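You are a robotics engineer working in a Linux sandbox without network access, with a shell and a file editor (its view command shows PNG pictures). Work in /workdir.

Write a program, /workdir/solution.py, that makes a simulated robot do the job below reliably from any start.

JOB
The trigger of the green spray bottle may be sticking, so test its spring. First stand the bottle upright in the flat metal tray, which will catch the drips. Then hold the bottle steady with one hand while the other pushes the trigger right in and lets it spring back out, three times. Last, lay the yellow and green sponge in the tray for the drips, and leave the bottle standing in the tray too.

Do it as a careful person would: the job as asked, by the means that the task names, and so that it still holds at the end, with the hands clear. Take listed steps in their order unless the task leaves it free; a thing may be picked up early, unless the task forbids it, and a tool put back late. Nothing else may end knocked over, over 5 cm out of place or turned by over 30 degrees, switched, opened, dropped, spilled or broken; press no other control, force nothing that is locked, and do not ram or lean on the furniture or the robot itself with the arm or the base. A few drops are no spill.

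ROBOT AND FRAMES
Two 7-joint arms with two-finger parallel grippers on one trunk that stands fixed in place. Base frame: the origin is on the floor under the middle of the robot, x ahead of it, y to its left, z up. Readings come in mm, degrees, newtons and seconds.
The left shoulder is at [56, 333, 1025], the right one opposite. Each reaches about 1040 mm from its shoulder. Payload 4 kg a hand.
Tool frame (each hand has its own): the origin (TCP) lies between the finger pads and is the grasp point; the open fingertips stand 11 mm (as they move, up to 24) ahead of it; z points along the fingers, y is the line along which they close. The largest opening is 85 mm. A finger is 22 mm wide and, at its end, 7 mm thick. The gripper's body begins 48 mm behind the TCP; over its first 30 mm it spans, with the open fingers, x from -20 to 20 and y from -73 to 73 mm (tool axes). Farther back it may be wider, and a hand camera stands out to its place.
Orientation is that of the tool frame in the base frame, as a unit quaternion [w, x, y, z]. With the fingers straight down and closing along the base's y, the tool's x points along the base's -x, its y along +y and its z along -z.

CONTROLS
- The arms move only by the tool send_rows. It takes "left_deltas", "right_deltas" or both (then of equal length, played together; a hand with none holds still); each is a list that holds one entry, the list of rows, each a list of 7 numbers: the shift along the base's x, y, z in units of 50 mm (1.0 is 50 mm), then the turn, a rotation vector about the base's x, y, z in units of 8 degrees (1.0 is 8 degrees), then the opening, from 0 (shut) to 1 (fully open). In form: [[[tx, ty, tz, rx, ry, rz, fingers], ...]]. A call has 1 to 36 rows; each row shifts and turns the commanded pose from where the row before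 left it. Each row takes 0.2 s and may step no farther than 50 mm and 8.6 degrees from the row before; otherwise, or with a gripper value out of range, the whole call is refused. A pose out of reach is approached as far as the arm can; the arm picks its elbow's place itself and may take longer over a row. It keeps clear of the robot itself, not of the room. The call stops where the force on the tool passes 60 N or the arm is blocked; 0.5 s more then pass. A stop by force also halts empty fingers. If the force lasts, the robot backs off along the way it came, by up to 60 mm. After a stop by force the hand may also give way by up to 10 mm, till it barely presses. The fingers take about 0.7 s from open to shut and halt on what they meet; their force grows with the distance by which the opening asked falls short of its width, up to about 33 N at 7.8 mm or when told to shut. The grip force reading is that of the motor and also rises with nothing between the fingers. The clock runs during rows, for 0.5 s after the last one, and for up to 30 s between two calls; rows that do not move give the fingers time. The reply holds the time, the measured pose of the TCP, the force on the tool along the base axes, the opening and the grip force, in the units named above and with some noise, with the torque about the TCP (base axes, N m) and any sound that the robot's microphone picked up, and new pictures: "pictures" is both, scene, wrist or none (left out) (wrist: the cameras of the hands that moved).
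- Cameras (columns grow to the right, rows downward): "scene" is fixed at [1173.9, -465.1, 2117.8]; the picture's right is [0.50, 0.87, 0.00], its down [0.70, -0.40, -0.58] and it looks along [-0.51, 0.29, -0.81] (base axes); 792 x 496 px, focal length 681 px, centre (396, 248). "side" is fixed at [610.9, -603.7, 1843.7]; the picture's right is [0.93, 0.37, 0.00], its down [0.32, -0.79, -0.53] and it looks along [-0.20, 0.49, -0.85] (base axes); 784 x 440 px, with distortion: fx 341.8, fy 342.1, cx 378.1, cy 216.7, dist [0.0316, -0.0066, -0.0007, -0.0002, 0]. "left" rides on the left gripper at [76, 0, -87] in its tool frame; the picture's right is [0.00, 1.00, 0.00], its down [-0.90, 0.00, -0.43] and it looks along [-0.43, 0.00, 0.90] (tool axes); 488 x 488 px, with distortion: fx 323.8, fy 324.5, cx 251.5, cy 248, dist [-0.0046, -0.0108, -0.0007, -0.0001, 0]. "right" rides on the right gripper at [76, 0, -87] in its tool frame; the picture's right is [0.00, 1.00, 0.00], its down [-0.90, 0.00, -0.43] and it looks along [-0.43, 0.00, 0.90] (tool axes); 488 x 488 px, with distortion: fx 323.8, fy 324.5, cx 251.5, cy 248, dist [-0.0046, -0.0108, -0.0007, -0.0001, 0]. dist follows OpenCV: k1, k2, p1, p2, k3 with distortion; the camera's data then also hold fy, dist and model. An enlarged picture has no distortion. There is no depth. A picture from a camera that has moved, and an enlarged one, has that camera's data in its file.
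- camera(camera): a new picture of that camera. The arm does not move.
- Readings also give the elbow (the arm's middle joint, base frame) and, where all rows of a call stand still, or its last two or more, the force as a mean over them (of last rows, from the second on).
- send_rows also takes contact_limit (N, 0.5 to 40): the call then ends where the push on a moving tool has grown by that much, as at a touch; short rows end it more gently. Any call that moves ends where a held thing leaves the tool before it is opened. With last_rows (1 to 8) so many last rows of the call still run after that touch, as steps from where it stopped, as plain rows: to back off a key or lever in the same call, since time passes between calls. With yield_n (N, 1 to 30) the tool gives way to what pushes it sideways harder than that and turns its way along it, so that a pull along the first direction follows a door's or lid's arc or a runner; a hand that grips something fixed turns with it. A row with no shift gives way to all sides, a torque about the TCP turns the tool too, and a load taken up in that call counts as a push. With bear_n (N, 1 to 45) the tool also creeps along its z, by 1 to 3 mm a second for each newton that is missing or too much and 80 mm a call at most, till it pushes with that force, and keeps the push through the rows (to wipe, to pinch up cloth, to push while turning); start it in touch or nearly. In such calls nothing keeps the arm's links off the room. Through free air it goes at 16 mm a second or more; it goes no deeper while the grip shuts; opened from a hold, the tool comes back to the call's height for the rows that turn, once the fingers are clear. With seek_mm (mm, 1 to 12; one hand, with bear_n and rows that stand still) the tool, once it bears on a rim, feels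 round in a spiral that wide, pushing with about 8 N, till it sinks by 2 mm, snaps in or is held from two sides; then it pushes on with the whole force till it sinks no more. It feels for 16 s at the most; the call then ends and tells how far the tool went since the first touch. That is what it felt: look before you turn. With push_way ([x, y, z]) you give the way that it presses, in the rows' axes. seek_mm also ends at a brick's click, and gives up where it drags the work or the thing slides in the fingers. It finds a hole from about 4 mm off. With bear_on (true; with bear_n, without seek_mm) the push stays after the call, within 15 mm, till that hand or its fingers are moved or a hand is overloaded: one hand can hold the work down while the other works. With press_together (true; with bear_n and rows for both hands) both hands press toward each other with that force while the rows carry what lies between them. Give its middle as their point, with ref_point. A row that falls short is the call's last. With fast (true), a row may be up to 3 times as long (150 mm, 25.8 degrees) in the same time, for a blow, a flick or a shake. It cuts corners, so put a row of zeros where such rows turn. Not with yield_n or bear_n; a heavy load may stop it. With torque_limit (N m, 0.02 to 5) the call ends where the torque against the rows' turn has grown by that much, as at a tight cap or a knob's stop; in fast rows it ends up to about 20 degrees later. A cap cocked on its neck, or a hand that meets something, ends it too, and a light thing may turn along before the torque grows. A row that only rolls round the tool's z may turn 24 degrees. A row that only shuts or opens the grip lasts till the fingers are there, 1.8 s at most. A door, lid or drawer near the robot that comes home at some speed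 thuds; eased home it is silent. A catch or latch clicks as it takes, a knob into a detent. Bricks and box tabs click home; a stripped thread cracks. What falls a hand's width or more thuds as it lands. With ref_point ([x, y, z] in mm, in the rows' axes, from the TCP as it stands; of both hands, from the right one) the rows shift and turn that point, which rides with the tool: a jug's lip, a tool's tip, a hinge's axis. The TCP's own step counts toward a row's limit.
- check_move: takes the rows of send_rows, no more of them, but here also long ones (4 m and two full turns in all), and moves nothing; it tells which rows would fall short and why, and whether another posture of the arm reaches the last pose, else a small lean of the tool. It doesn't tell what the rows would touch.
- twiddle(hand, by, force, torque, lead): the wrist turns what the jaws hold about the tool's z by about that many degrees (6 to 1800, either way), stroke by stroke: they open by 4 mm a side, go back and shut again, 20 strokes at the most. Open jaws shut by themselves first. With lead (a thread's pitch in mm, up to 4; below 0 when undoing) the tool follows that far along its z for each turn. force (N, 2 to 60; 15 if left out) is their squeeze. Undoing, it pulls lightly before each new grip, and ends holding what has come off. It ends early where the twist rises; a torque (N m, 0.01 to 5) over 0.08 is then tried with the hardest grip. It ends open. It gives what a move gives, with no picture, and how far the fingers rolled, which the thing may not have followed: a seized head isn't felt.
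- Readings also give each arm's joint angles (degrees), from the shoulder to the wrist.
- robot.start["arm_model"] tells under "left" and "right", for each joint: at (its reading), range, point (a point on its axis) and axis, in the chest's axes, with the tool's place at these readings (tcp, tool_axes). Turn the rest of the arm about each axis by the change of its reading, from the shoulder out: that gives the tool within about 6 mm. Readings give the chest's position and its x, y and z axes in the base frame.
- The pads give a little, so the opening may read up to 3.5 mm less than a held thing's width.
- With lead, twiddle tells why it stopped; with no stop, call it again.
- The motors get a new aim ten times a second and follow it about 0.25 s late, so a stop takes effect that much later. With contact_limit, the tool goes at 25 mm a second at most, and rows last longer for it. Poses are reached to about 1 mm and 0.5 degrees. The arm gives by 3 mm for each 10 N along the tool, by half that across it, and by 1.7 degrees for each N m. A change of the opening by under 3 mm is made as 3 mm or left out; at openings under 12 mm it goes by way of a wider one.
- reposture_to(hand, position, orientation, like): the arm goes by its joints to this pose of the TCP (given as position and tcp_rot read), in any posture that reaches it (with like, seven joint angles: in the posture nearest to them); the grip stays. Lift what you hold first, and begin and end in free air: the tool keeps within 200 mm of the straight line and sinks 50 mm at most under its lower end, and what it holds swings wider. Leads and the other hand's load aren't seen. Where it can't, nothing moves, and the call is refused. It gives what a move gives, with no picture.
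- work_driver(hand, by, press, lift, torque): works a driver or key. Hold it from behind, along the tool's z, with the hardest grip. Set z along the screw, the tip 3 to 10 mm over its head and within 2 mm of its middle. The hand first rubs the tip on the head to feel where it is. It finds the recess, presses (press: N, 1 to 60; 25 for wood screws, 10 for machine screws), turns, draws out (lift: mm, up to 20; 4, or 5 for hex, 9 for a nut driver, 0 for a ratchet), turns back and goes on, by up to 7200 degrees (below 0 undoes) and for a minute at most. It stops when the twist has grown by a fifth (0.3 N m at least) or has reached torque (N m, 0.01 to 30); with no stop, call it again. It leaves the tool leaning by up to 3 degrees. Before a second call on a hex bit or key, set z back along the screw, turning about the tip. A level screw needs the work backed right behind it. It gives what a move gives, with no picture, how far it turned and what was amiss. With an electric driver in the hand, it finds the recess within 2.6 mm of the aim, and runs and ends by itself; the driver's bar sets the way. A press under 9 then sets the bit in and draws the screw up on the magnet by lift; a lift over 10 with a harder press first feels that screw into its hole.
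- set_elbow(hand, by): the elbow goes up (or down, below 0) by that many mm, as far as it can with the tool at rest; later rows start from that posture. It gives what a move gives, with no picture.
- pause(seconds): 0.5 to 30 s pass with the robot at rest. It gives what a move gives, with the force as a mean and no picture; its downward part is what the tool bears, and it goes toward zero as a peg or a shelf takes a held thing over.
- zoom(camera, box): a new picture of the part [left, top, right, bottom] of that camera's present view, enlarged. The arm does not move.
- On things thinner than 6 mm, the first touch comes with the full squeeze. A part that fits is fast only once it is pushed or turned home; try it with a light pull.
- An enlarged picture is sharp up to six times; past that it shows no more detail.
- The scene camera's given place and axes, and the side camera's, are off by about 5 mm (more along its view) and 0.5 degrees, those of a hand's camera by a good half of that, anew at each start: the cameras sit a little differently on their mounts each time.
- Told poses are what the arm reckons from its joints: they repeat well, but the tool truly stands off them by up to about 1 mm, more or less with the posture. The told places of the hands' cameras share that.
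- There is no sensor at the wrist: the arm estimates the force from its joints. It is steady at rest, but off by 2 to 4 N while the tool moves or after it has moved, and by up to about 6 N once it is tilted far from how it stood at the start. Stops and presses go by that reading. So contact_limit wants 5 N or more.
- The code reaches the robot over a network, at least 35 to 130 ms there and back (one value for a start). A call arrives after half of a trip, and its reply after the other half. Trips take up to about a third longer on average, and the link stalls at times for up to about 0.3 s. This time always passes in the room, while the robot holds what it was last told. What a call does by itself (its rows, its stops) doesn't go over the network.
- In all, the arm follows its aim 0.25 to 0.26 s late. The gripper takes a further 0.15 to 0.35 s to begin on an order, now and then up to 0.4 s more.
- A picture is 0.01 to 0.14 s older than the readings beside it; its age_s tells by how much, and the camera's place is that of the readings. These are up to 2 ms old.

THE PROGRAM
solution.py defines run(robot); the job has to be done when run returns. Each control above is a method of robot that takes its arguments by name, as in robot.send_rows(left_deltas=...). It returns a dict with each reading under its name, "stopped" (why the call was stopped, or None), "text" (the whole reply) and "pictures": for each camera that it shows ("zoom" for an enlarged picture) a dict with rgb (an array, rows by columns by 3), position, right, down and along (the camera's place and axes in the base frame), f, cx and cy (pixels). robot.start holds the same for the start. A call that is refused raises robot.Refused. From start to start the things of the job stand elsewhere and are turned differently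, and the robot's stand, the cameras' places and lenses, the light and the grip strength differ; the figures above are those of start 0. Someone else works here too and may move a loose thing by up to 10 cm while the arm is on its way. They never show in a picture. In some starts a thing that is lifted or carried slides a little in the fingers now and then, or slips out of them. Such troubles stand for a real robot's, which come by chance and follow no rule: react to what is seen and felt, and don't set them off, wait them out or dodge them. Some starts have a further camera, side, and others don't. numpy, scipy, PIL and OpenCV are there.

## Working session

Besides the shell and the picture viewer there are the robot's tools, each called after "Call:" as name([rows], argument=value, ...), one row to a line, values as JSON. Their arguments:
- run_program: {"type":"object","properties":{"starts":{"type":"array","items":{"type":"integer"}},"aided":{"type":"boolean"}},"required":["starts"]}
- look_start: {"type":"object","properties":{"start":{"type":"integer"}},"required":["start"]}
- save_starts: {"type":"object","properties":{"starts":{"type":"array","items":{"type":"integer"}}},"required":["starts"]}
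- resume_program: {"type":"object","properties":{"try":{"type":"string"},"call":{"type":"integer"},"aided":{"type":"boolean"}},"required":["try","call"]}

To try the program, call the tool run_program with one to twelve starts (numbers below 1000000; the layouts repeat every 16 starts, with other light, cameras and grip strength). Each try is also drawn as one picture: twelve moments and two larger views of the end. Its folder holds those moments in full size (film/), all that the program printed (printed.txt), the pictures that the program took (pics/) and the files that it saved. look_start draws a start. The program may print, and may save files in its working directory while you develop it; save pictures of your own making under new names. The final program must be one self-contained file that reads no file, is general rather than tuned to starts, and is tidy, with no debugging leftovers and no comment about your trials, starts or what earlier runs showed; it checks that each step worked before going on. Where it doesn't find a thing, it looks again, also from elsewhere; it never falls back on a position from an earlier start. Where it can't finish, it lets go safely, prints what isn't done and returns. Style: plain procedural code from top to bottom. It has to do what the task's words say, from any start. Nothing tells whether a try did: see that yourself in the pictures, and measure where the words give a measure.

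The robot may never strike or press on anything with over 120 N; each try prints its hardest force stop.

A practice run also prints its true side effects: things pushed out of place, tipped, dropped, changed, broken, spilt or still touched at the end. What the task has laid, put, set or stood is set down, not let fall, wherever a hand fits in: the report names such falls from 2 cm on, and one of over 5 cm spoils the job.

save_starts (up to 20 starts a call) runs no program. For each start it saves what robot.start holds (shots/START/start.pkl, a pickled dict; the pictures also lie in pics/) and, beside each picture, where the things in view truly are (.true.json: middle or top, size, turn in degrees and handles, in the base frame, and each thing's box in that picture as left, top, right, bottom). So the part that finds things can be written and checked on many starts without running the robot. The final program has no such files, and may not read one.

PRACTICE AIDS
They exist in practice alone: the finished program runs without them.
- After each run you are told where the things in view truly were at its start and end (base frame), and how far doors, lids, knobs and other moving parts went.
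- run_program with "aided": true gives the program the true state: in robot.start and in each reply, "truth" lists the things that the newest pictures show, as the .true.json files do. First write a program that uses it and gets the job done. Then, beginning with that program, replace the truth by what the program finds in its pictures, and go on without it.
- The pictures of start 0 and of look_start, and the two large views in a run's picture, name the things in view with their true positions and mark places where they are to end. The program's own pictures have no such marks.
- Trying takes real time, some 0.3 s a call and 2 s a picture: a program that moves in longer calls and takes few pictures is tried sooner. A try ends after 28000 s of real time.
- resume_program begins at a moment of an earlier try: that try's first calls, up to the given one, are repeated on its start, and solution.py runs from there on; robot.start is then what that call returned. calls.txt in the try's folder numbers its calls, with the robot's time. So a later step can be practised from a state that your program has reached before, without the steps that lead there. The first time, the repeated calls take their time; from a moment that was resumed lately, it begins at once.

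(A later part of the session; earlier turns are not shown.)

View /workdir/tmp/m0.png

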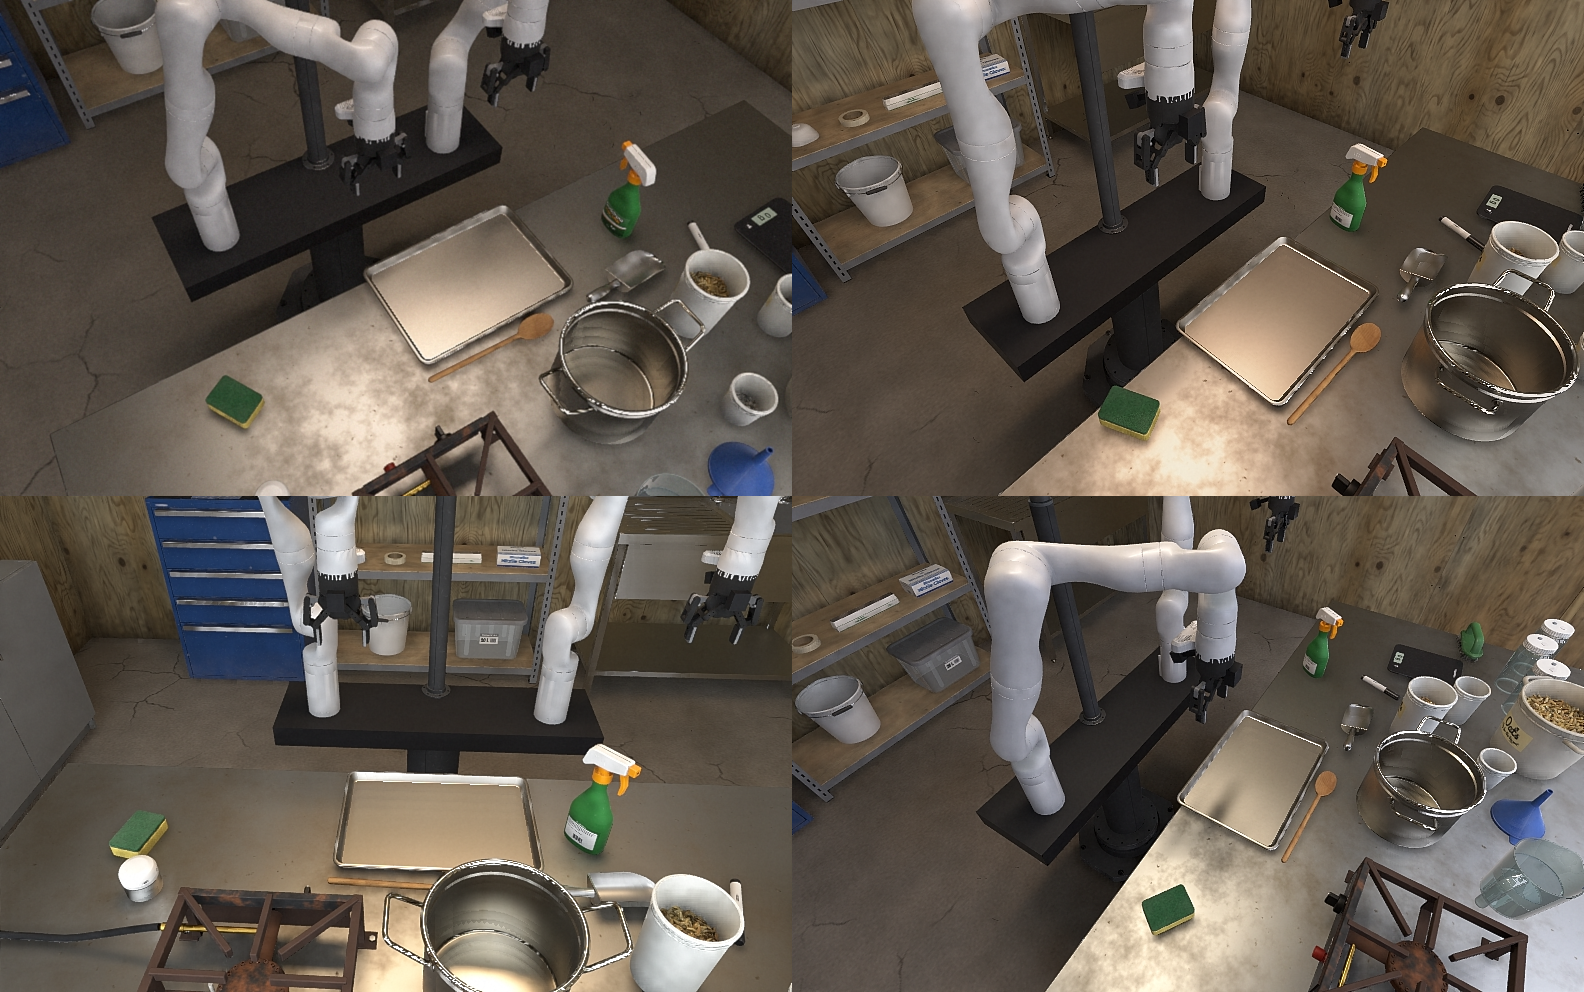

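View /workdir/tmp/m1.png

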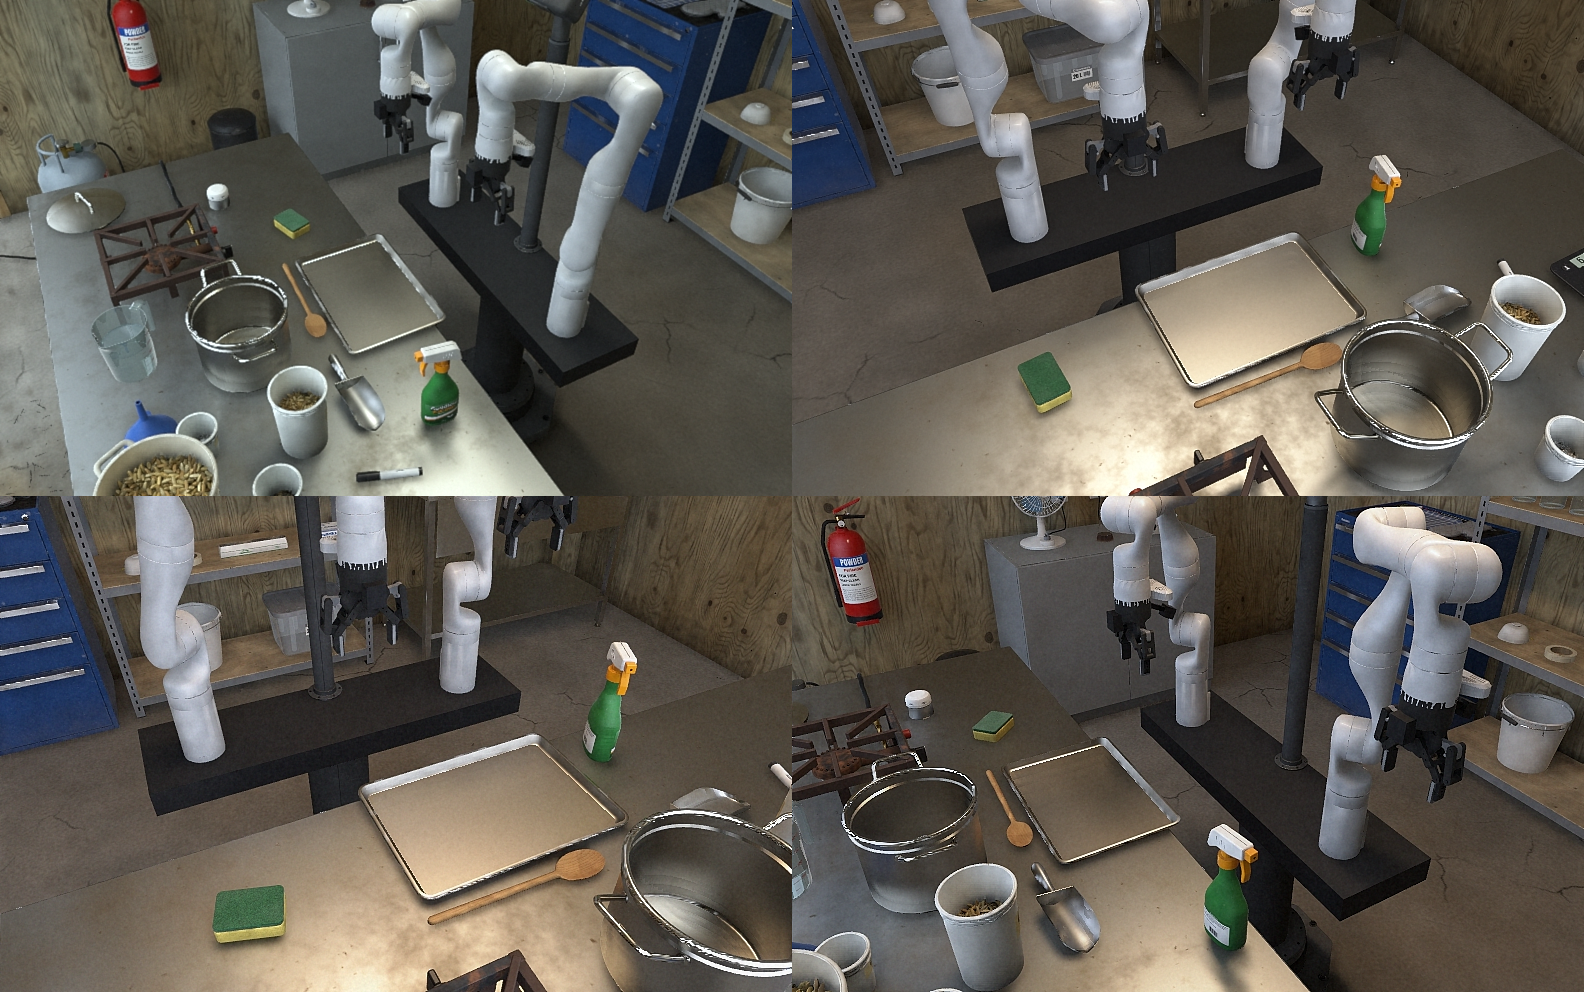

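View /workdir/tmp/m2.png

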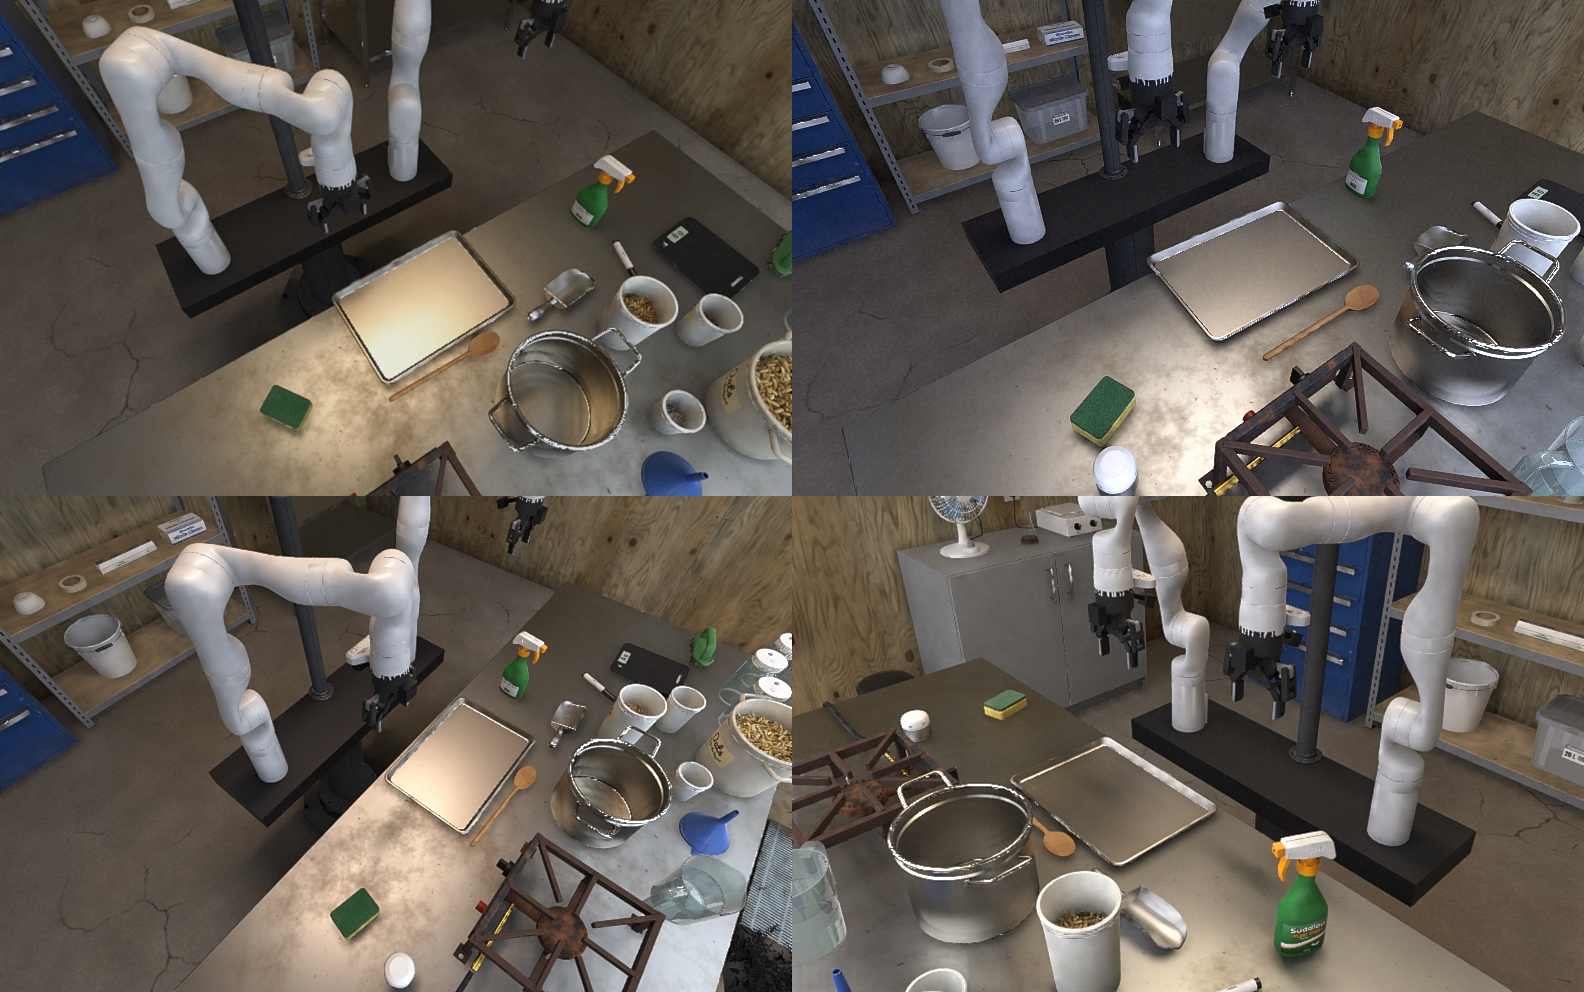

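View /workdir/tmp/m3.png

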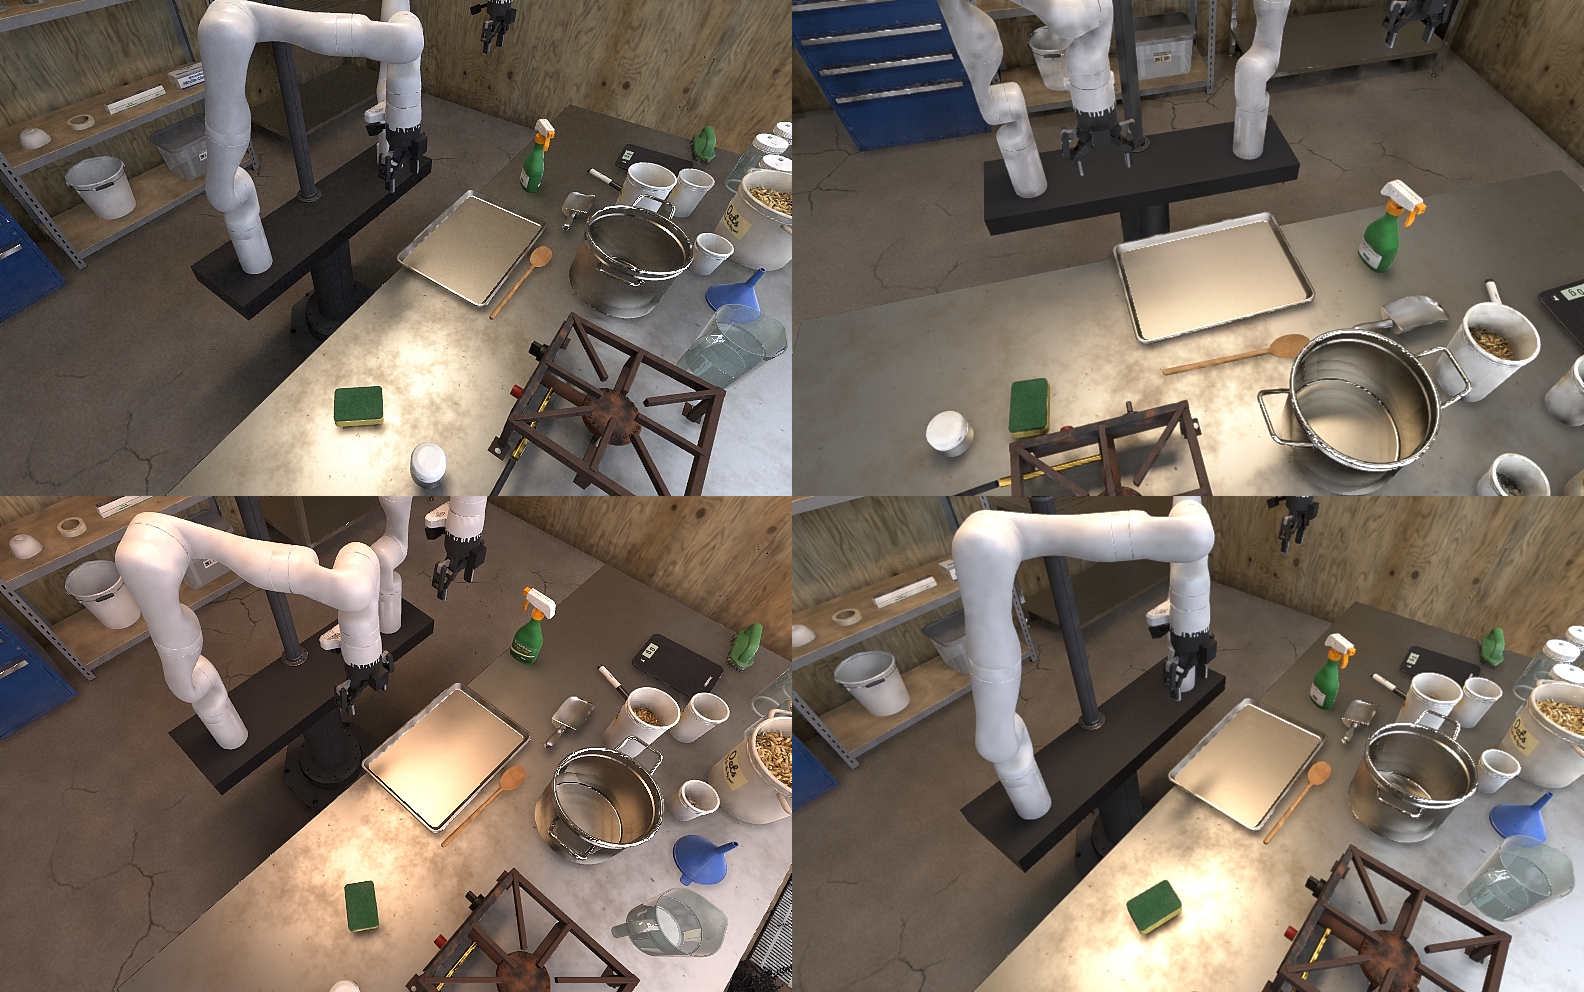

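```bash
cd /workdir; mkdir -p dev; cat > dev/base.py <<'EOF'
import math, pickle, json
import numpy as np
import cv2
from scipy.spatial.transform import Rotation as Rot

def rot_of(r, hand):
    w,x,y,z = r[hand+'_tcp_rot']
    return Rot.from_quat([x,y,z,w]).as_matrix()
def pos_of(r, hand):
    return np.array(r[hand+'_position'],float)
def quat(R):
    x,y,z,w = Rot.from_matrix(R).as_quat()
    return [float(w),float(x),float(y),float(z)]
def frame(z, x):
    z=np.array(z,float); z/=np.linalg.norm(z)
    x=np.array(x,float); x-=z*(x@z); x/=np.linalg.norm(x)
    return np.column_stack([x,np.cross(z,x),z])
def rows_to(p0,R0,p1,R1,g,step=40,turn=7.5,n=1):
    d=np.array(p1,float)-p0
    w=Rot.from_matrix(R1@R0.T).as_rotvec(degrees=True)
    n=max(n,math.ceil(np.linalg.norm(d)/step),math.ceil(np.linalg.norm(w)/turn))
    return [[*map(float,d/n/50),*map(float,w/n/8),float(g)] for _ in range(n)]
class S: pass
def go(robot,hand,p,R,g,step=40,turn=7.5,**kw):
    rows=rows_to(pos_of(S.r,hand),rot_of(S.r,hand),p,R,g,step,turn)
    for i in range(0,len(rows),36):
        S.r=robot.send_rows(**{hand+'_deltas':[rows[i:i+36]]},**kw)
        if S.r['stopped']: print('STOP',S.r['stopped']); break
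    print(hand,'at',S.r[hand+'_position'],'err',np.round(pos_of(S.r,hand)-p,1),S.r[hand+'_joint angles'],S.r[hand+'_ft_force'],S.r[hand+'_grip_width'])
    return S.r
def truth(r,name):
    t=r['truth']
    if isinstance(t,dict): t=t.get('things',t)
    for x in t:
        if x['name']==name: return x
def proj(pic,P):
    d=np.atleast_2d(P)-pic['position']
    x=d@pic['right']; y=d@pic['down']; z=d@pic['along']
    x=x/z;y=y/z
    if 'dist' in pic:
        k1,k2,p1,p2,k3=pic['dist']; r2=x*x+y*y; s=1+k1*r2+k2*r2**2+k3*r2**3
        x,y=x*s+2*p1*x*y+p2*(r2+2*x*x), y*s+p1*(r2+2*y*y)+2*p2*x*y
    return np.column_stack([pic['cx']+pic['f']*x,pic['cy']+pic.get('fy',pic['f'])*y])
def zoom_on(robot,cam,pic,P,half):
    u=proj(pic,P)[0]; d=(np.array(P)-pic['position'])@pic['along']; h=half*pic['f']/d
    return robot.zoom(camera=cam,box=[int(u[0]-h),int(u[1]-h),int(u[0]+h),int(u[1]+h)])
EOF
cat dev/base.py > solution.py; cat >> solution.py <<'EOF'

def run(robot):
    S.r=robot.start
    print(robot.start['truth'])
    b=truth(S.r,'small spray bottle'); c=np.array(b['centre'])
    out=[]
    z=zoom_on(robot,'scene',robot.start['pictures']['scene'],c,130); print(z.keys(), z['text']); out.append(z['pictures']['zoom'])
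    print({k:(v.shape if hasattr(v,'shape') else v) for k,v in out[-1].items()})
    # right hand out of the way a bit, left looks from the side
    a=math.radians(b['yaw']); ex=np.array([math.cos(a),math.sin(a),0]); ey=np.array([-ex[1],ex[0],0])
    go(robot,'right',[400,-350,1200],rot_of(S.r,'right'),1)
    def view(campos,target):
        al=target-campos; al/=np.linalg.norm(al)
        right=np.cross([0,0,1.],al); right/=np.linalg.norm(right)
        right=-right
        down=np.cross(al,right)
        Rc=np.column_stack([right,down,al])
        Ct=np.column_stack([[0,1,0],[-0.903,0,-0.43],[-0.43,0,0.903]])
        R=Rot.from_matrix(Rc@Ct.T).as_matrix()
        p=campos-R@np.array([76,0,-87])
        return p,R
    s=1 if ey[1]>0 else -1
    for cam,tg in [(c-s*ey*260+[0,0,130],c+[0,0,0]),(c-s*ey*260+[0,0,70],c+[0,0,20])]:
        p,R=view(cam,tg)
        print('want',p,R[:,2])
        rows=rows_to(pos_of(S.r,'left'),rot_of(S.r,'left'),p,R,1)
        print(robot.check_move(left_deltas=[rows[:36]])['text'])
        r=go(robot,'left',p,R,1,pictures='both')
        out.append(r['pictures']['left'])
        z=zoom_on(robot,'left',r['pictures']['left'],c+[0,0,70],65); out.append(z['pictures']['zoom'])
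    pickle.dump(out,open('views.pkl','wb'))
EOF
```

```text
(no output)
```

Call:
run_program(starts=[0], aided=true)

```text
start 0: the program crashed; ended at 6 s after 5 calls; force stops 0; side effects: none; picture: runs/002_start0/film.png
truly, at the start (base frame, mm): small spray bottle middle [579.0, 465.0, 972.0], turned -4.0 degrees; drying tray middle [544.0, 80.0, 869.0], turned -90.0 degrees; small spray bottle trigger middle [548.0, 467.0, 1040.0], turned to -0.0 degrees (shut 0.0, open 20.0); sponge middle [556.0, -467.0, 876.0]; wooden spoon middle [709.0, 30.0, 868.0], turned 88.0 degrees
truly, at the end (base frame, mm): small spray bottle middle [579.0, 465.0, 972.0], turned -4.0 degrees; drying tray middle [544.0, 80.0, 869.0], turned -90.0 degrees; small spray bottle trigger middle [548.0, 467.0, 1040.0], turned to -0.0 degrees (shut 0.0, open 20.0); sponge middle [556.0, -467.0, 876.0]; flour scoop middle [714.0, 370.0, 881.0], turned -86.0 degrees; wooden spoon middle [709.0, 30.0, 868.0], turned 88.0 degrees
truly, parts that move: small spray bottle trigger turns from 0 (shut) to 20 (open) degrees: -0 at the start, -0 to -0 on the way, -0 at the end
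65.0, 972.0], 'size': [99.0, 52.0, 225.0], 'yaw': -4.0, 'tilt': 0, 'foot_top_z': [860.0, 1085.0]}, {'name': 'drying tray', 'centre': [544.0, 80.0, 869.0], 'size': [390.0, 270.0, 18.0], 'yaw': -90.0, 'tilt': 0, 'foot_top_z': [860.0, 878.0]}, {'name': 'small spray bottle trigger', 'centre': [548.0, 467.0, 1040.0], 'handles': [[541.0, 467.0, 1035.0]], 'moves': 'turns', 'axis': [-0.08, -1.0, 0.0], 'pivot': [552.0, 467.0, 1063.0], 'now': -0.0, 'shut_open': [0.0, 20.0]}, {'name': 'sponge', 'centre': [556.0, -467.0, 876.0], 'corners': [[610.0, -470.0, 863.0], [579.0, -418.0, 863.0], [502.0, -464.0, 877.0], [533.0, -516.0, 863.0]], 'top_z': 892.0}, {'name': 'wooden spoon', 'centre': [709.0, 30.0, 868.0], 'size': [299.0, 48.0, 16.0], 'yaw': 88.0, 'tilt': 0, 'foot_top_z': [860.0, 876.0], 'handles': [[706.0, -30.0, 866.0]]}]
dict_keys(['stopped', 'text', '4.20 times; it has an f, cx and cy of its own', 'truth', 'pictures']) 4.20 times; it has an f, cx and cy of its own
{'position': (3,), 'right': (3,), 'down': (3,), 'along': (3,), 'f': 2864.1, 'cx': -575.0, 'cy': 491.8, 'age_s': 0.039, 'rgb': (496, 792, 3)}
right at [400.6, -349.6, 1200.6] err [0.6 0.4 0.6] [-48.4, 9.2, -55.2, 72.0, 7.6, 102.4, 175.3] [-0.8, 0.9, 0.1] 85.1
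want [ 566.82907524  290.94766696 1024.34128172] [ 0.06974358  0.99737964 -0.01922721]
left hand would fall short: row 6, 7, 8, 9, 10, 11, 12, 13, 14, 15, 16, 17 (row 6: joint 6, 7 at its end (1 is at the shoulder); short by 6.0 mm and 3.0 degrees; another posture of the arm reaches the last pose)
left at [436.4, 275.9, 1131.4] err [-130.4  -15.   107.1] [6.9, 28.6, -28.7, 64.8, 28.6, 117.6, 175.4] [-0.4, -0.1, 0.9] 85.1
Traceback (most recent call last):
  File "solution.py", line 76, in run
    z=zoom_on(robot,'left',r['pictures']['left'],c+[0,0,70],65); out.append(z['pictures']['zoom'])
  File "solution.py", line 46, in zoom_on
    return robot.zoom(camera=cam,box=[int(u[0]-h),int(u[1]-h),int(u[0]+h),int(u[1]+h)])
           ~~~~~~~~~~^^^^^^^^^^^^^^^^^^^^^^^^^^^^^^^^^^^^^^^^^^^^^^^^^^^^^^^^^^^^^^^^^^
Refused: 569 is not a number from 0 to 488
```

```bash
cd /workdir; ls -R runs/002_start0 | head -40; cat runs/002_start0/calls.txt
```

```text
runs/002_start0:
calls.txt
film
film.png
pics
printed.txt
solution.py

runs/002_start0/film:
00_0s.png
01_0s.png
02_0s.png
03_6s.png
04_6s.png
05_6s.png
06_6s.png
07_6s.png
08_6s.png
09_6s.png
10_6s.png
11_6s.png

runs/002_start0/pics:
000_left.json
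000_left.png
000_right.json
000_right.png
000_scene.json
000_scene.png
000_side.json
000_side.png
001_zoom.json
001_zoom.png
004_left.json
004_left.png
004_scene.json
004_scene.png
1 0.1 s zoom
2 3.9 s send_rows
3 3.9 s check_move
4 6.0 s send_rows
```

```bash
cd /workdir; cat >> dev/base.py <<'EOF'

def fk(model, q):
    R=np.eye(3); t=np.zeros(3); pts=[]; axes=[]
    for qi,q0,p,a in zip(q,model['at'],model['point'],model['axis']):
        p=np.array(p); a=np.array(a)/np.linalg.norm(a)
        pts.append(R@p+t); axes.append(R@a)
        Ri=cv2.Rodrigues(a*math.radians(qi-q0))[0]
        t=R@(p-Ri@p)+t; R=R@Ri
    off=np.array([0,0,1024.8])
    return R@np.array(model['tcp'])+t+off, R@np.array(model['tool_axes']).T, np.array(pts)+off, np.array(axes)
def ik(model,p,R,q,it=60,centre=0.0):
    q=np.array(q,float); rng=np.array(model['range']); mid=rng.mean(1); half=(rng[:,1]-rng[:,0])/2
    for k in range(it):
        P,Q,pts,ax=fk(model,q)
        e=np.r_[(p-P)/300, cv2.Rodrigues(R@Q.T)[0].ravel()]
        J=np.vstack([np.cross(ax,P-pts).T/300,ax.T])
        Ji=J.T@np.linalg.inv(J@J.T+1e-4*np.eye(6))
        dq=Ji@e
        if centre and k<it-8: dq+=(np.eye(7)-Ji@J)@(-centre*((q-mid)/half)**5)
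        elif np.linalg.norm(e)<1e-4: break
        dq*=min(1,0.3/np.abs(dq).max())
        q=np.clip(q+np.degrees(dq),rng[:,0],rng[:,1])
    return q,np.linalg.norm(e)
def view_pose(campos,target,roll=0):
    al=np.array(target,float)-campos; al/=np.linalg.norm(al)
    right=np.cross(al,[0,0,1.]); right/=np.linalg.norm(right)
    down=np.cross(al,right)
    Rc=np.column_stack([right,down,al])@Rot.from_euler('z',roll,degrees=True).as_matrix()
    Ct=np.column_stack([[0,1,0],[-0.903,0,-0.43],[-0.43,0,0.903]])
    R=Rot.from_matrix(Rc@Ct.T).as_matrix()
    return campos-R@np.array([76,0,-87]),R
EOF
python3 - <<'EOF'
import sys; sys.path.insert(0,'/workdir/dev')
from base import *
np.set_printoptions(precision=1,suppress=True,linewidth=150)
d=pickle.load(open('/workdir/shots/0/start.pkl','rb')); M=d['arm_model']
print(fk(M['left'],[6.9, 28.6, -28.7, 64.8, 28.6, 117.6, 175.4])[0])
print(fk(M['right'],[-48.4, 9.2, -55.2, 72.0, 7.6, 102.4, 175.3])[:2])
for s in range(16):
    d=pickle.load(open(f'/workdir/shots/{s}/start.pkl','rb'))
    print(s,d['left_joint angles'],d['left_tcp_rot'],d['right_joint angles'],d['right_tcp_rot'])
rng=np.random.default_rng(0)
# right hand horizontal along +y
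for x in ([1,0,0],[-1,0,0],[0,0,1]):
    R=frame([0,1,0],x); print('x',x)
    sols=[]
    for k in range(30):
        q0=rng.uniform(-1,1,7)*[100,60,100,0,150,100,150]+[0,30,0,90,0,0,0]
        q,e=ik(M['right'],np.array([560,80,1030.]),R,q0,centre=0.3)
        if e<1e-3: sols.append(q)
    for q in sols[:12]: print(q,fk(M['right'],q)[2][3])
EOF
```

```text
[ 436.1  276.2 1131.5]
(array([ 401.3, -349. , 1201. ]), array([[-1., -0.,  0.],
       [-0.,  1.,  0.],
       [-0.,  0., -1.]]))
0 [-53.3, 25.0, -101.3, 78.3, 25.4, 105.4, 137.9] [0.0, -0.001, 1.0, 0.0] [39.2, 15.0, -3.7, 78.7, 0.9, 86.3, 137.1] [0.0, 0.001, 1.0, 0.001]
1 [-25.9, 5.1, 25.7, 76.4, -2.2, 99.0, -128.7] [0.0, 0.001, 1.0, 0.0] [23.9, 5.6, -10.6, 72.3, 1.1, 102.1, 145.7] [0.0, 0.001, 1.0, 0.0]
2 [-35.8, 4.5, 8.3, 86.5, -0.7, 89.1, -136.0] [0.0, 0.0, 1.0, -0.001] [-24.5, 13.5, -56.7, 77.9, 11.3, 94.3, 149.4] [0.002, 0.0, 1.0, 0.001]
3 [-17.0, 5.2, 40.5, 79.1, -3.4, 96.9, -122.9] [0.0, 0.0, 1.0, 0.0] [15.6, 20.2, -22.6, 68.3, 7.6, 93.0, 143.5] [0.0, 0.0, 1.0, 0.0]
4 [50.7, -5.5, 41.1, 77.9, 3.7, 106.1, 171.3] [0.001, 0.0, 1.0, -0.001] [39.5, 13.7, -0.8, 63.3, 0.2, 102.9, 139.8] [0.0, 0.0, 1.0, 0.0]
5 [-33.1, 15.7, -69.0, 76.4, 14.8, 97.5, 146.9] [0.001, 0.0, 1.0, 0.0] [-18.3, 15.8, -53.5, 80.0, 12.7, 90.4, 145.9] [0.0, 0.0, 1.0, 0.0]
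6 [11.9, 0.4, 2.9, 76.0, -0.1, 103.7, 171.0] [-0.001, 0.0, 1.0, -0.001] [39.1, 15.2, -4.0, 78.5, 1.1, 86.3, 136.9] [0.0, 0.001, 1.0, 0.0]
7 [-38.8, 4.8, 22.0, 78.8, -1.9, 96.7, -119.3] [0.001, 0.001, 1.0, 0.0] [42.6, 16.1, -0.5, 73.5, 0.1, 90.4, 136.9] [0.0, 0.0, 1.0, 0.0]
8 [-60.9, 4.0, 4.0, 79.4, -0.3, 96.7, -115.2] [0.0, 0.0, 1.0, 0.0] [44.1, 17.0, 0.6, 76.0, -0.2, 87.0, 136.5] [0.0, 0.0, 1.0, 0.0]
9 [-50.6, 25.9, -99.0, 81.8, 26.1, 101.2, 136.1] [0.001, 0.0, 1.0, 0.0] [1.5, 17.2, -34.8, 74.8, 9.8, 90.9, 145.0] [0.0, 0.002, 1.0, 0.0]
10 [-41.5, 4.9, 5.0, 80.1, -0.4, 95.0, -133.4] [0.0, 0.0, 1.0, 0.0] [-5.1, 12.8, -35.5, 73.9, 7.5, 95.5, 151.1] [0.001, 0.0, 1.0, 0.0]
11 [-7.0, 8.3, -29.7, 79.1, 4.1, 93.7, 157.9] [0.0, 0.0, 1.0, 0.0] [9.8, 18.5, -27.4, 69.3, 8.5, 94.1, 144.6] [0.001, 0.001, 1.0, 0.0]
12 [-43.4, 4.6, 6.3, 80.6, -0.4, 94.7, -130.3] [-0.001, 0.0, 1.0, 0.001] [11.1, 20.0, -27.3, 74.1, 9.1, 87.9, 142.6] [0.0, 0.0, 1.0, 0.0]
13 [-42.6, 4.9, 12.8, 78.4, -1.1, 96.8, -124.7] [0.0, 0.0, 1.0, 0.0] [5.9, 19.0, -31.9, 76.2, 9.9, 87.5, 143.1] [0.001, 0.001, 1.0, 0.0]
14 [-7.4, 7.6, -28.8, 76.7, 3.6, 96.6, 159.3] [0.0, 0.0, 1.0, -0.001] [14.2, 20.1, -23.6, 73.5, 7.9, 88.0, 143.2] [0.0, 0.0, 1.0, 0.0]
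15 [-40.3, 5.0, 17.2, 75.4, -1.5, 99.8, -122.8] [0.0, 0.0, 1.0, 0.0] [43.2, 15.4, 1.2, 71.8, -0.4, 92.7, 137.9] [0.0, 0.001, 1.0, 0.001]
x [1, 0, 0]
[  1.7  53.  -15.8  93.1 -92.3  73.3  56.5] [ 394.8 -325.9 1279.6]
[ 156.5  -69.5  119.2   94.8  118.6  -40.4 -131.6] [ 425.7 -472.6 1177.3]
[ -6.6  56.3 -30.3  92.7 -85.2  63.3  56.4] [ 405.2 -376.4 1260.9]
[ -4.2  55.1 -25.8  92.8 -87.5  66.4  56.6] [ 402.  -360.9 1268. ]
[ 38.  119.2 138.6  94.5 123.  109.7 -47.3] [ 358.2 -118.3  816. ]
[ -5.4  55.7 -28.1  92.7 -86.3  64.9  56.5] [ 403.6 -368.7 1264.6]
[  -6.8   56.4  -30.7   92.5   95.1  -63.  -123.8] [ 405.5 -377.7 1260.2]
[  -5.    55.5  -27.4   92.6   93.4  -65.4 -123.6] [ 403.2 -366.3 1265.7]
[  -1.9   54.1  -21.9   92.7   90.6  -69.2 -123.5] [ 399.3 -347.3 1273.2]
[-24.   79.7 -74.9  92.  -39.9  28.8  33. ] [ 433.2 -506.9 1106.3]
[-19.3  68.2 -57.5  92.2 -65.4  42.1  49.7] [ 424.1 -466.5 1185.8]
[ -5.6  55.7 -28.4  92.7 -86.2  64.7  56.5] [ 403.8 -369.7 1264.2]
x [-1, 0, 0]
[  40.2  117.1  134.    94.7  -53.8 -113.   -45.3] [ 354.8 -102.1  828.7]
[ -1.1  53.8 -20.5  92.8  89.9 -70.1  56.5] [ 398.3 -342.3 1274.8]
[  0.1  53.4 -18.4  92.8  88.9 -71.6  56.5] [ 396.7 -334.9 1277.1]
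[-10.6  58.9 -37.9  92.4  99.3 -57.7  55.5] [ 410.7 -402.8 1245.7]
[  2.8  52.7 -13.8  93.   86.8 -74.6  56.3] [ 393.5 -319.1 1281.2]
[ -0.1  53.5 -18.8  92.8  89.1 -71.3  56.5] [ 397.  -336.3 1276.7]
[ -21.9  105.4 -109.8   92.  -129.   -31.6  -39.9] [ 432.8 -494.7  919. ]
[ 36.4 120.4 141.8  94.5 120.9 107.5 131.4] [ 360.5 -129.5  808.4]
[ -21.9  105.4 -109.8   92.  -128.9  -31.6  -39.9] [ 432.8 -494.7  918.9]
[ -21.7  105.7 -110.3   92.    51.8   32.   139.7] [ 432.5 -493.5  916.3]
[ 154.7 -105.3   71.3   94.9   49.5   31.5  140.6] [ 432.7 -495.1  919.8]
[155.1 -72.4 114.6  94.9 124.1 -36.6  45.1] [ 428.4 -485.1 1157.3]
x [0, 0, 1]
[151.8 -90.7  90.6  95.1  -0.7  23.1  91.5] [ 436.4 -518.6 1026.5]
[151.8 -91.8  89.2  95.1   4.   23.1  87.5] [ 436.5 -518.4 1018. ]
[ -6.9  56.5 -30.8  92.7 -84.9  62.9 146.3] [ 405.6 -378.4 1260. ]
[ -1.4  53.9 -21.   92.8  90.2 -69.8 -33.5] [ 398.6 -344.1 1274.3]
[-15.6  63.4 -48.4  92.2 106.5 -49.6 -36.7] [ 418.1 -438.  1217.7]
[ -23.   102.3 -105.2   92.  -137.6  -28.5 -123.6] [ 434.3 -503.7  941.4]
[151.9 -92.9  87.9  95.1   8.2  23.2  84. ] [ 436.4 -518.  1010.3]
[-25.   88.5 -86.6  91.9  -9.3  23.5  98.6] [ 436.1 -518.3 1042.1]
[-25.   87.1 -84.8  91.9 -14.8  23.9 103.1] [ 435.9 -517.5 1052.3]
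[ -4.9  55.4 -27.2  92.6  93.2 -65.5 -33.6] [ 403.  -365.5 1266. ]
[155.1 -72.5 114.6  94.9 124.1 -36.6 -45. ] [ 428.4 -485.2 1157.1]
[ 38.  119.1 138.5  94.5 123.  109.8  42.7] [ 358.2 -118.1  816.2]
```

```bash
cd /workdir; cat >> dev/base.py <<'EOF'
def best_ik(model,p,R,q_now,n=12):
    rng=np.random.default_rng(0); best=None
    for k in range(n):
        q0=np.array(q_now,float)+(0 if k==0 else rng.uniform(-1,1,7)*[30,10,30,10,120,100,200])
        q0=np.clip(q0,-170,170)
        q,e=ik(model,np.array(p,float),R,q0,centre=0.2)
        if e<2e-3 and fk(model,q)[2][3][2]>1100:
            c=np.abs(q-q_now)@[2,2,2,2,1,1,0.5]
            if best is None or c<best[0]: best=(c,q)
    return None if best is None else best[1]
def repost(robot,hand,p,R):
    q=best_ik(robot.start['arm_model'][hand],p,R,S.r[hand+'_joint angles'])
    print('q',q)
    if q is None: return None
    try:
        S.r=robot.reposture_to(hand=hand,position=[float(v) for v in p],orientation=quat(R),like=[float(v) for v in q])
    except robot.Refused as e:
        print('refused',e); return None
    print(hand,'at',S.r[hand+'_position'],S.r[hand+'_joint angles'],S.r['stopped'],S.r['time'])
    return S.r
EOF
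cat dev/base.py > solution.py; cat >> solution.py <<'EOF'

def run(robot):
    S.r=robot.start
    b=truth(S.r,'small spray bottle'); c=np.array(b['centre'])
    out=[]
    a=math.radians(b['yaw']); ex=np.array([math.cos(a),math.sin(a),0]); ey=np.array([-ex[1],ex[0],0])
    go(robot,'right',[400,-350,1200],rot_of(S.r,'right'),1)
    s=1 if ey[1]>0 else -1
    def shoot():
        pic=robot.camera(camera='left')['pictures']['left']; out.append(pic)
        for P,h in ((c+[0,0,70],65),(c,125)):
            try:
                z=zoom_on(robot,'left',pic,P,h); out.append(z['pictures']['zoom'])
            except robot.Refused as e: print(e)
    p,R=view_pose(c+[-40,0,400],c+[0,0,90])
    if repost(robot,'left',p,R): shoot()
    go(robot,'left',[480,150,1250],rot_of(S.r,'left'),1)
    for cam,tg in [(c-s*ey*300+[0,0,200],c+[0,0,0]),(c-s*ey*330+[0,0,75],c+[0,0,20]),(c-s*ey*230-ex*230+[0,0,90],c+[0,0,20])]:
        p,R=view_pose(cam,tg)
        print('want',p,R[:,2])
        if repost(robot,'left',p,R): shoot()
    pickle.dump(out,open('views.pkl','wb'))
EOF
```

```text
(no output)
```

Call:
run_program(starts=[0], aided=true)

```text
start 0: the program ran to its end; ended at 20 s after 11 calls; force stops 0; side effects: none; picture: runs/003_start0/film.png
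truly, at the start (base frame, mm): small spray bottle middle [579.0, 465.0, 972.0], turned -4.0 degrees; drying tray middle [544.0, 80.0, 869.0], turned -90.0 degrees; small spray bottle trigger middle [548.0, 467.0, 1040.0], turned to -0.0 degrees (shut 0.0, open 20.0); sponge middle [556.0, -467.0, 876.0]; wooden spoon middle [709.0, 30.0, 868.0], turned 88.0 degrees
truly, at the end (base frame, mm): small spray bottle middle [579.0, 465.0, 972.0], turned -4.0 degrees; drying tray middle [544.0, 80.0, 869.0], turned -90.0 degrees; small spray bottle trigger middle [548.0, 467.0, 1040.0], turned to -0.0 degrees (shut 0.0, open 20.0); sponge middle [556.0, -467.0, 876.0]; flour scoop middle [714.0, 370.0, 881.0], turned -86.0 degrees; wooden spoon middle [709.0, 30.0, 868.0], turned 88.0 degrees; small stock pot middle [894.0, 160.0, 951.0], turned -90.0 degrees; oat tub middle [854.0, 430.0, 945.0], turned -90.0 degrees; marker pen middle [734.0, 590.0, 869.0], turned -20.0 degrees
truly, parts that move: small spray bottle trigger turns from 0 (shut) to 20 (open) degrees: -0 at the start, -0 to -0 on the way, -0 at the end
right at [400.5, -349.9, 1200.6] err [0.5 0.1 0.6] [-48.6, 9.2, -55.4, 72.0, 7.7, 102.5, 175.2] [-0.5, 1.1, 0.4] 85.1
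q [-84.98612449  25.07128297 -99.76830843  72.61091426  29.81418847
  77.18878157  -6.02339774]
left at [522.6, 464.8, 1257.5] [-85.7, 23.8, -98.2, 72.8, 27.7, 76.3, -4.4] None 11.8
left at [480.1, 150.9, 1250.5] err [0.1 0.9 0.5] [-84.0, -3.7, -110.7, 76.4, 11.6, 73.1, -28.0] [1.2, -0.2, 0.3] 85.1
want [ 563.32082721  240.77738273 1084.33319286] [ 0.06903865  0.98729872 -0.14309054]
q [-116.0043007   -75.76986684  -95.30646062   60.75289612    6.74163166
   89.93334558  -87.57021131]
left at [563.1, 241.1, 1084.3] [-115.8, -76.7, -93.5, 60.9, 5.3, 89.7, -86.5] None 19.7
want [563.2754317  240.1281967  997.92642802] [0.06705388 0.9589152  0.27565452]
q None
want [ 410.62302283  318.63212679 1008.08511471] [0.73441235 0.63841491 0.2303582 ]
q [ -90.57443761  -73.07911822 -133.80441066  141.2197117    80.30765805
   54.6844509   167.34794419]
refused it found no way there; nothing moved
```

```bash
cd /workdir; ls runs/003_start0/pics; python3 -c "
import cv2,glob,numpy as np
fs=sorted(glob.glob('runs/003_start0/pics/*.png')); fs=[f for f in fs if '000_' not in f]
ims=[cv2.imread(f) for f in fs]; print(fs,[i.shape for i in ims])
ims=[cv2.resize(i,(488,488)) for i in ims]
while len(ims)%3: ims.append(ims[0]*0)
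cv2.imwrite('tmp/a.png',np.vstack([np.hstack(ims[i:i+3]) for i in range(0,len(ims),3)]))"
```

```text
000_left.json
000_left.png
000_right.json
000_right.png
000_scene.json
000_scene.png
000_side.json
000_side.png
004_left.json
004_left.png
005_zoom.json
005_zoom.png
006_zoom.json
006_zoom.png
010_left.json
010_left.png
011_zoom.json
011_zoom.png
012_zoom.json
012_zoom.png
['runs/003_start0/pics/004_left.png', 'runs/003_start0/pics/005_zoom.png', 'runs/003_start0/pics/006_zoom.png', 'runs/003_start0/pics/010_left.png', 'runs/003_start0/pics/011_zoom.png', 'runs/003_start0/pics/012_zoom.png'] [(488, 488, 3), (488, 488, 3), (488, 488, 3), (488, 488, 3), (488, 488, 3), (488, 488, 3)]
```

View /workdir/tmp/a.png

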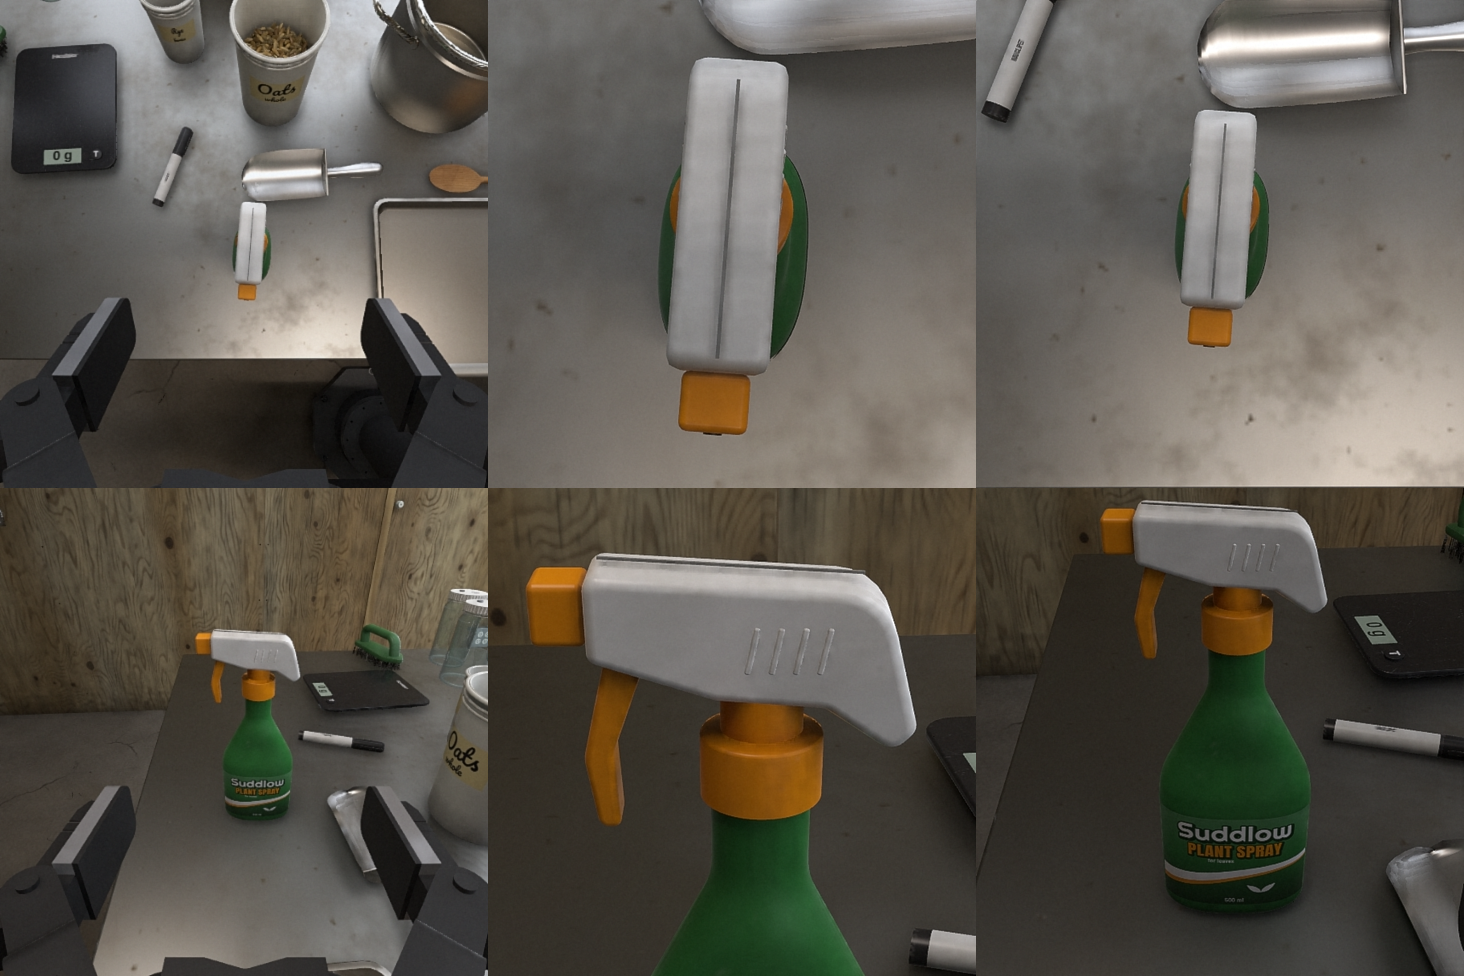

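```bash
cd /workdir; cat > dev/rect.py <<'EOF'
import sys; sys.path.insert(0,'/workdir/dev')
from base import *
def load(path):
    d=json.load(open(path+'.json')); d={k:(np.array(v,float) if isinstance(v,list) else v) for k,v in d.items()}
    d['rgb']=cv2.imread(path+'.png')[:,:,::-1].copy(); return d
def rectify(pic,o,eu,ev,ur,vr,s,grid=10):
    us=np.arange(ur[0],ur[1],1/s); vs=np.arange(vr[1],vr[0],-1/s)
    U,V=np.meshgrid(us,vs); P=o+U[...,None]*eu+V[...,None]*ev
    uv=proj(pic,P.reshape(-1,3)).reshape(*U.shape,2).astype(np.float32)-0.5
    im=cv2.remap(pic['rgb'][:,:,::-1].copy(),uv[...,0],uv[...,1],cv2.INTER_LINEAR)
    if grid:
      ov=im.copy()
      for u in range(int(math.ceil(ur[0]/grid)*grid),int(ur[1]),grid):
        x=int((u-ur[0])*s); cv2.line(ov,(x,0),(x,im.shape[0]),(255,255,0),1)
      for v in range(int(math.ceil(vr[0]/grid)*grid),int(vr[1]),grid):
        y=int((vr[1]-v)*s); cv2.line(ov,(0,y),(im.shape[1],y),(255,255,0),1)
      im=cv2.addWeighted(im,0.7,ov,0.3,0)
      for u in range(int(math.ceil(ur[0]/grid)*grid),int(ur[1]),grid): cv2.putText(im,str(u),(int((u-ur[0])*s)+1,12),0,0.35,(0,255,255))
      for v in range(int(math.ceil(vr[0]/grid)*grid),int(vr[1]),grid): cv2.putText(im,str(v),(0,int((vr[1]-v)*s)-2),0,0.35,(0,255,255))
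    return im
EOF
python3 - <<'EOF'
import sys; sys.path.insert(0,'/workdir/dev')
from rect import *
a=math.radians(-4.4); ex=np.array([math.cos(a),math.sin(a),0]); ey=np.array([-ex[1],ex[0],0]); ez=np.array([0,0,1.])
o=np.array([579,465,860.])
A=rectify(load('runs/003_start0/pics/011_zoom'),o,ex,ez,(-60,60),(120,240),6)
B=rectify(load('runs/003_start0/pics/012_zoom'),o,ex,ez,(-60,60),(-5,235),3)
C=rectify(load('runs/003_start0/pics/005_zoom'),o+[0,0,222],ey,ex,(-30,30),(-60,60),6)
cv2.imwrite('tmp/a.png',np.hstack([A,B,C]))
EOF
```

```text
(no output)
```

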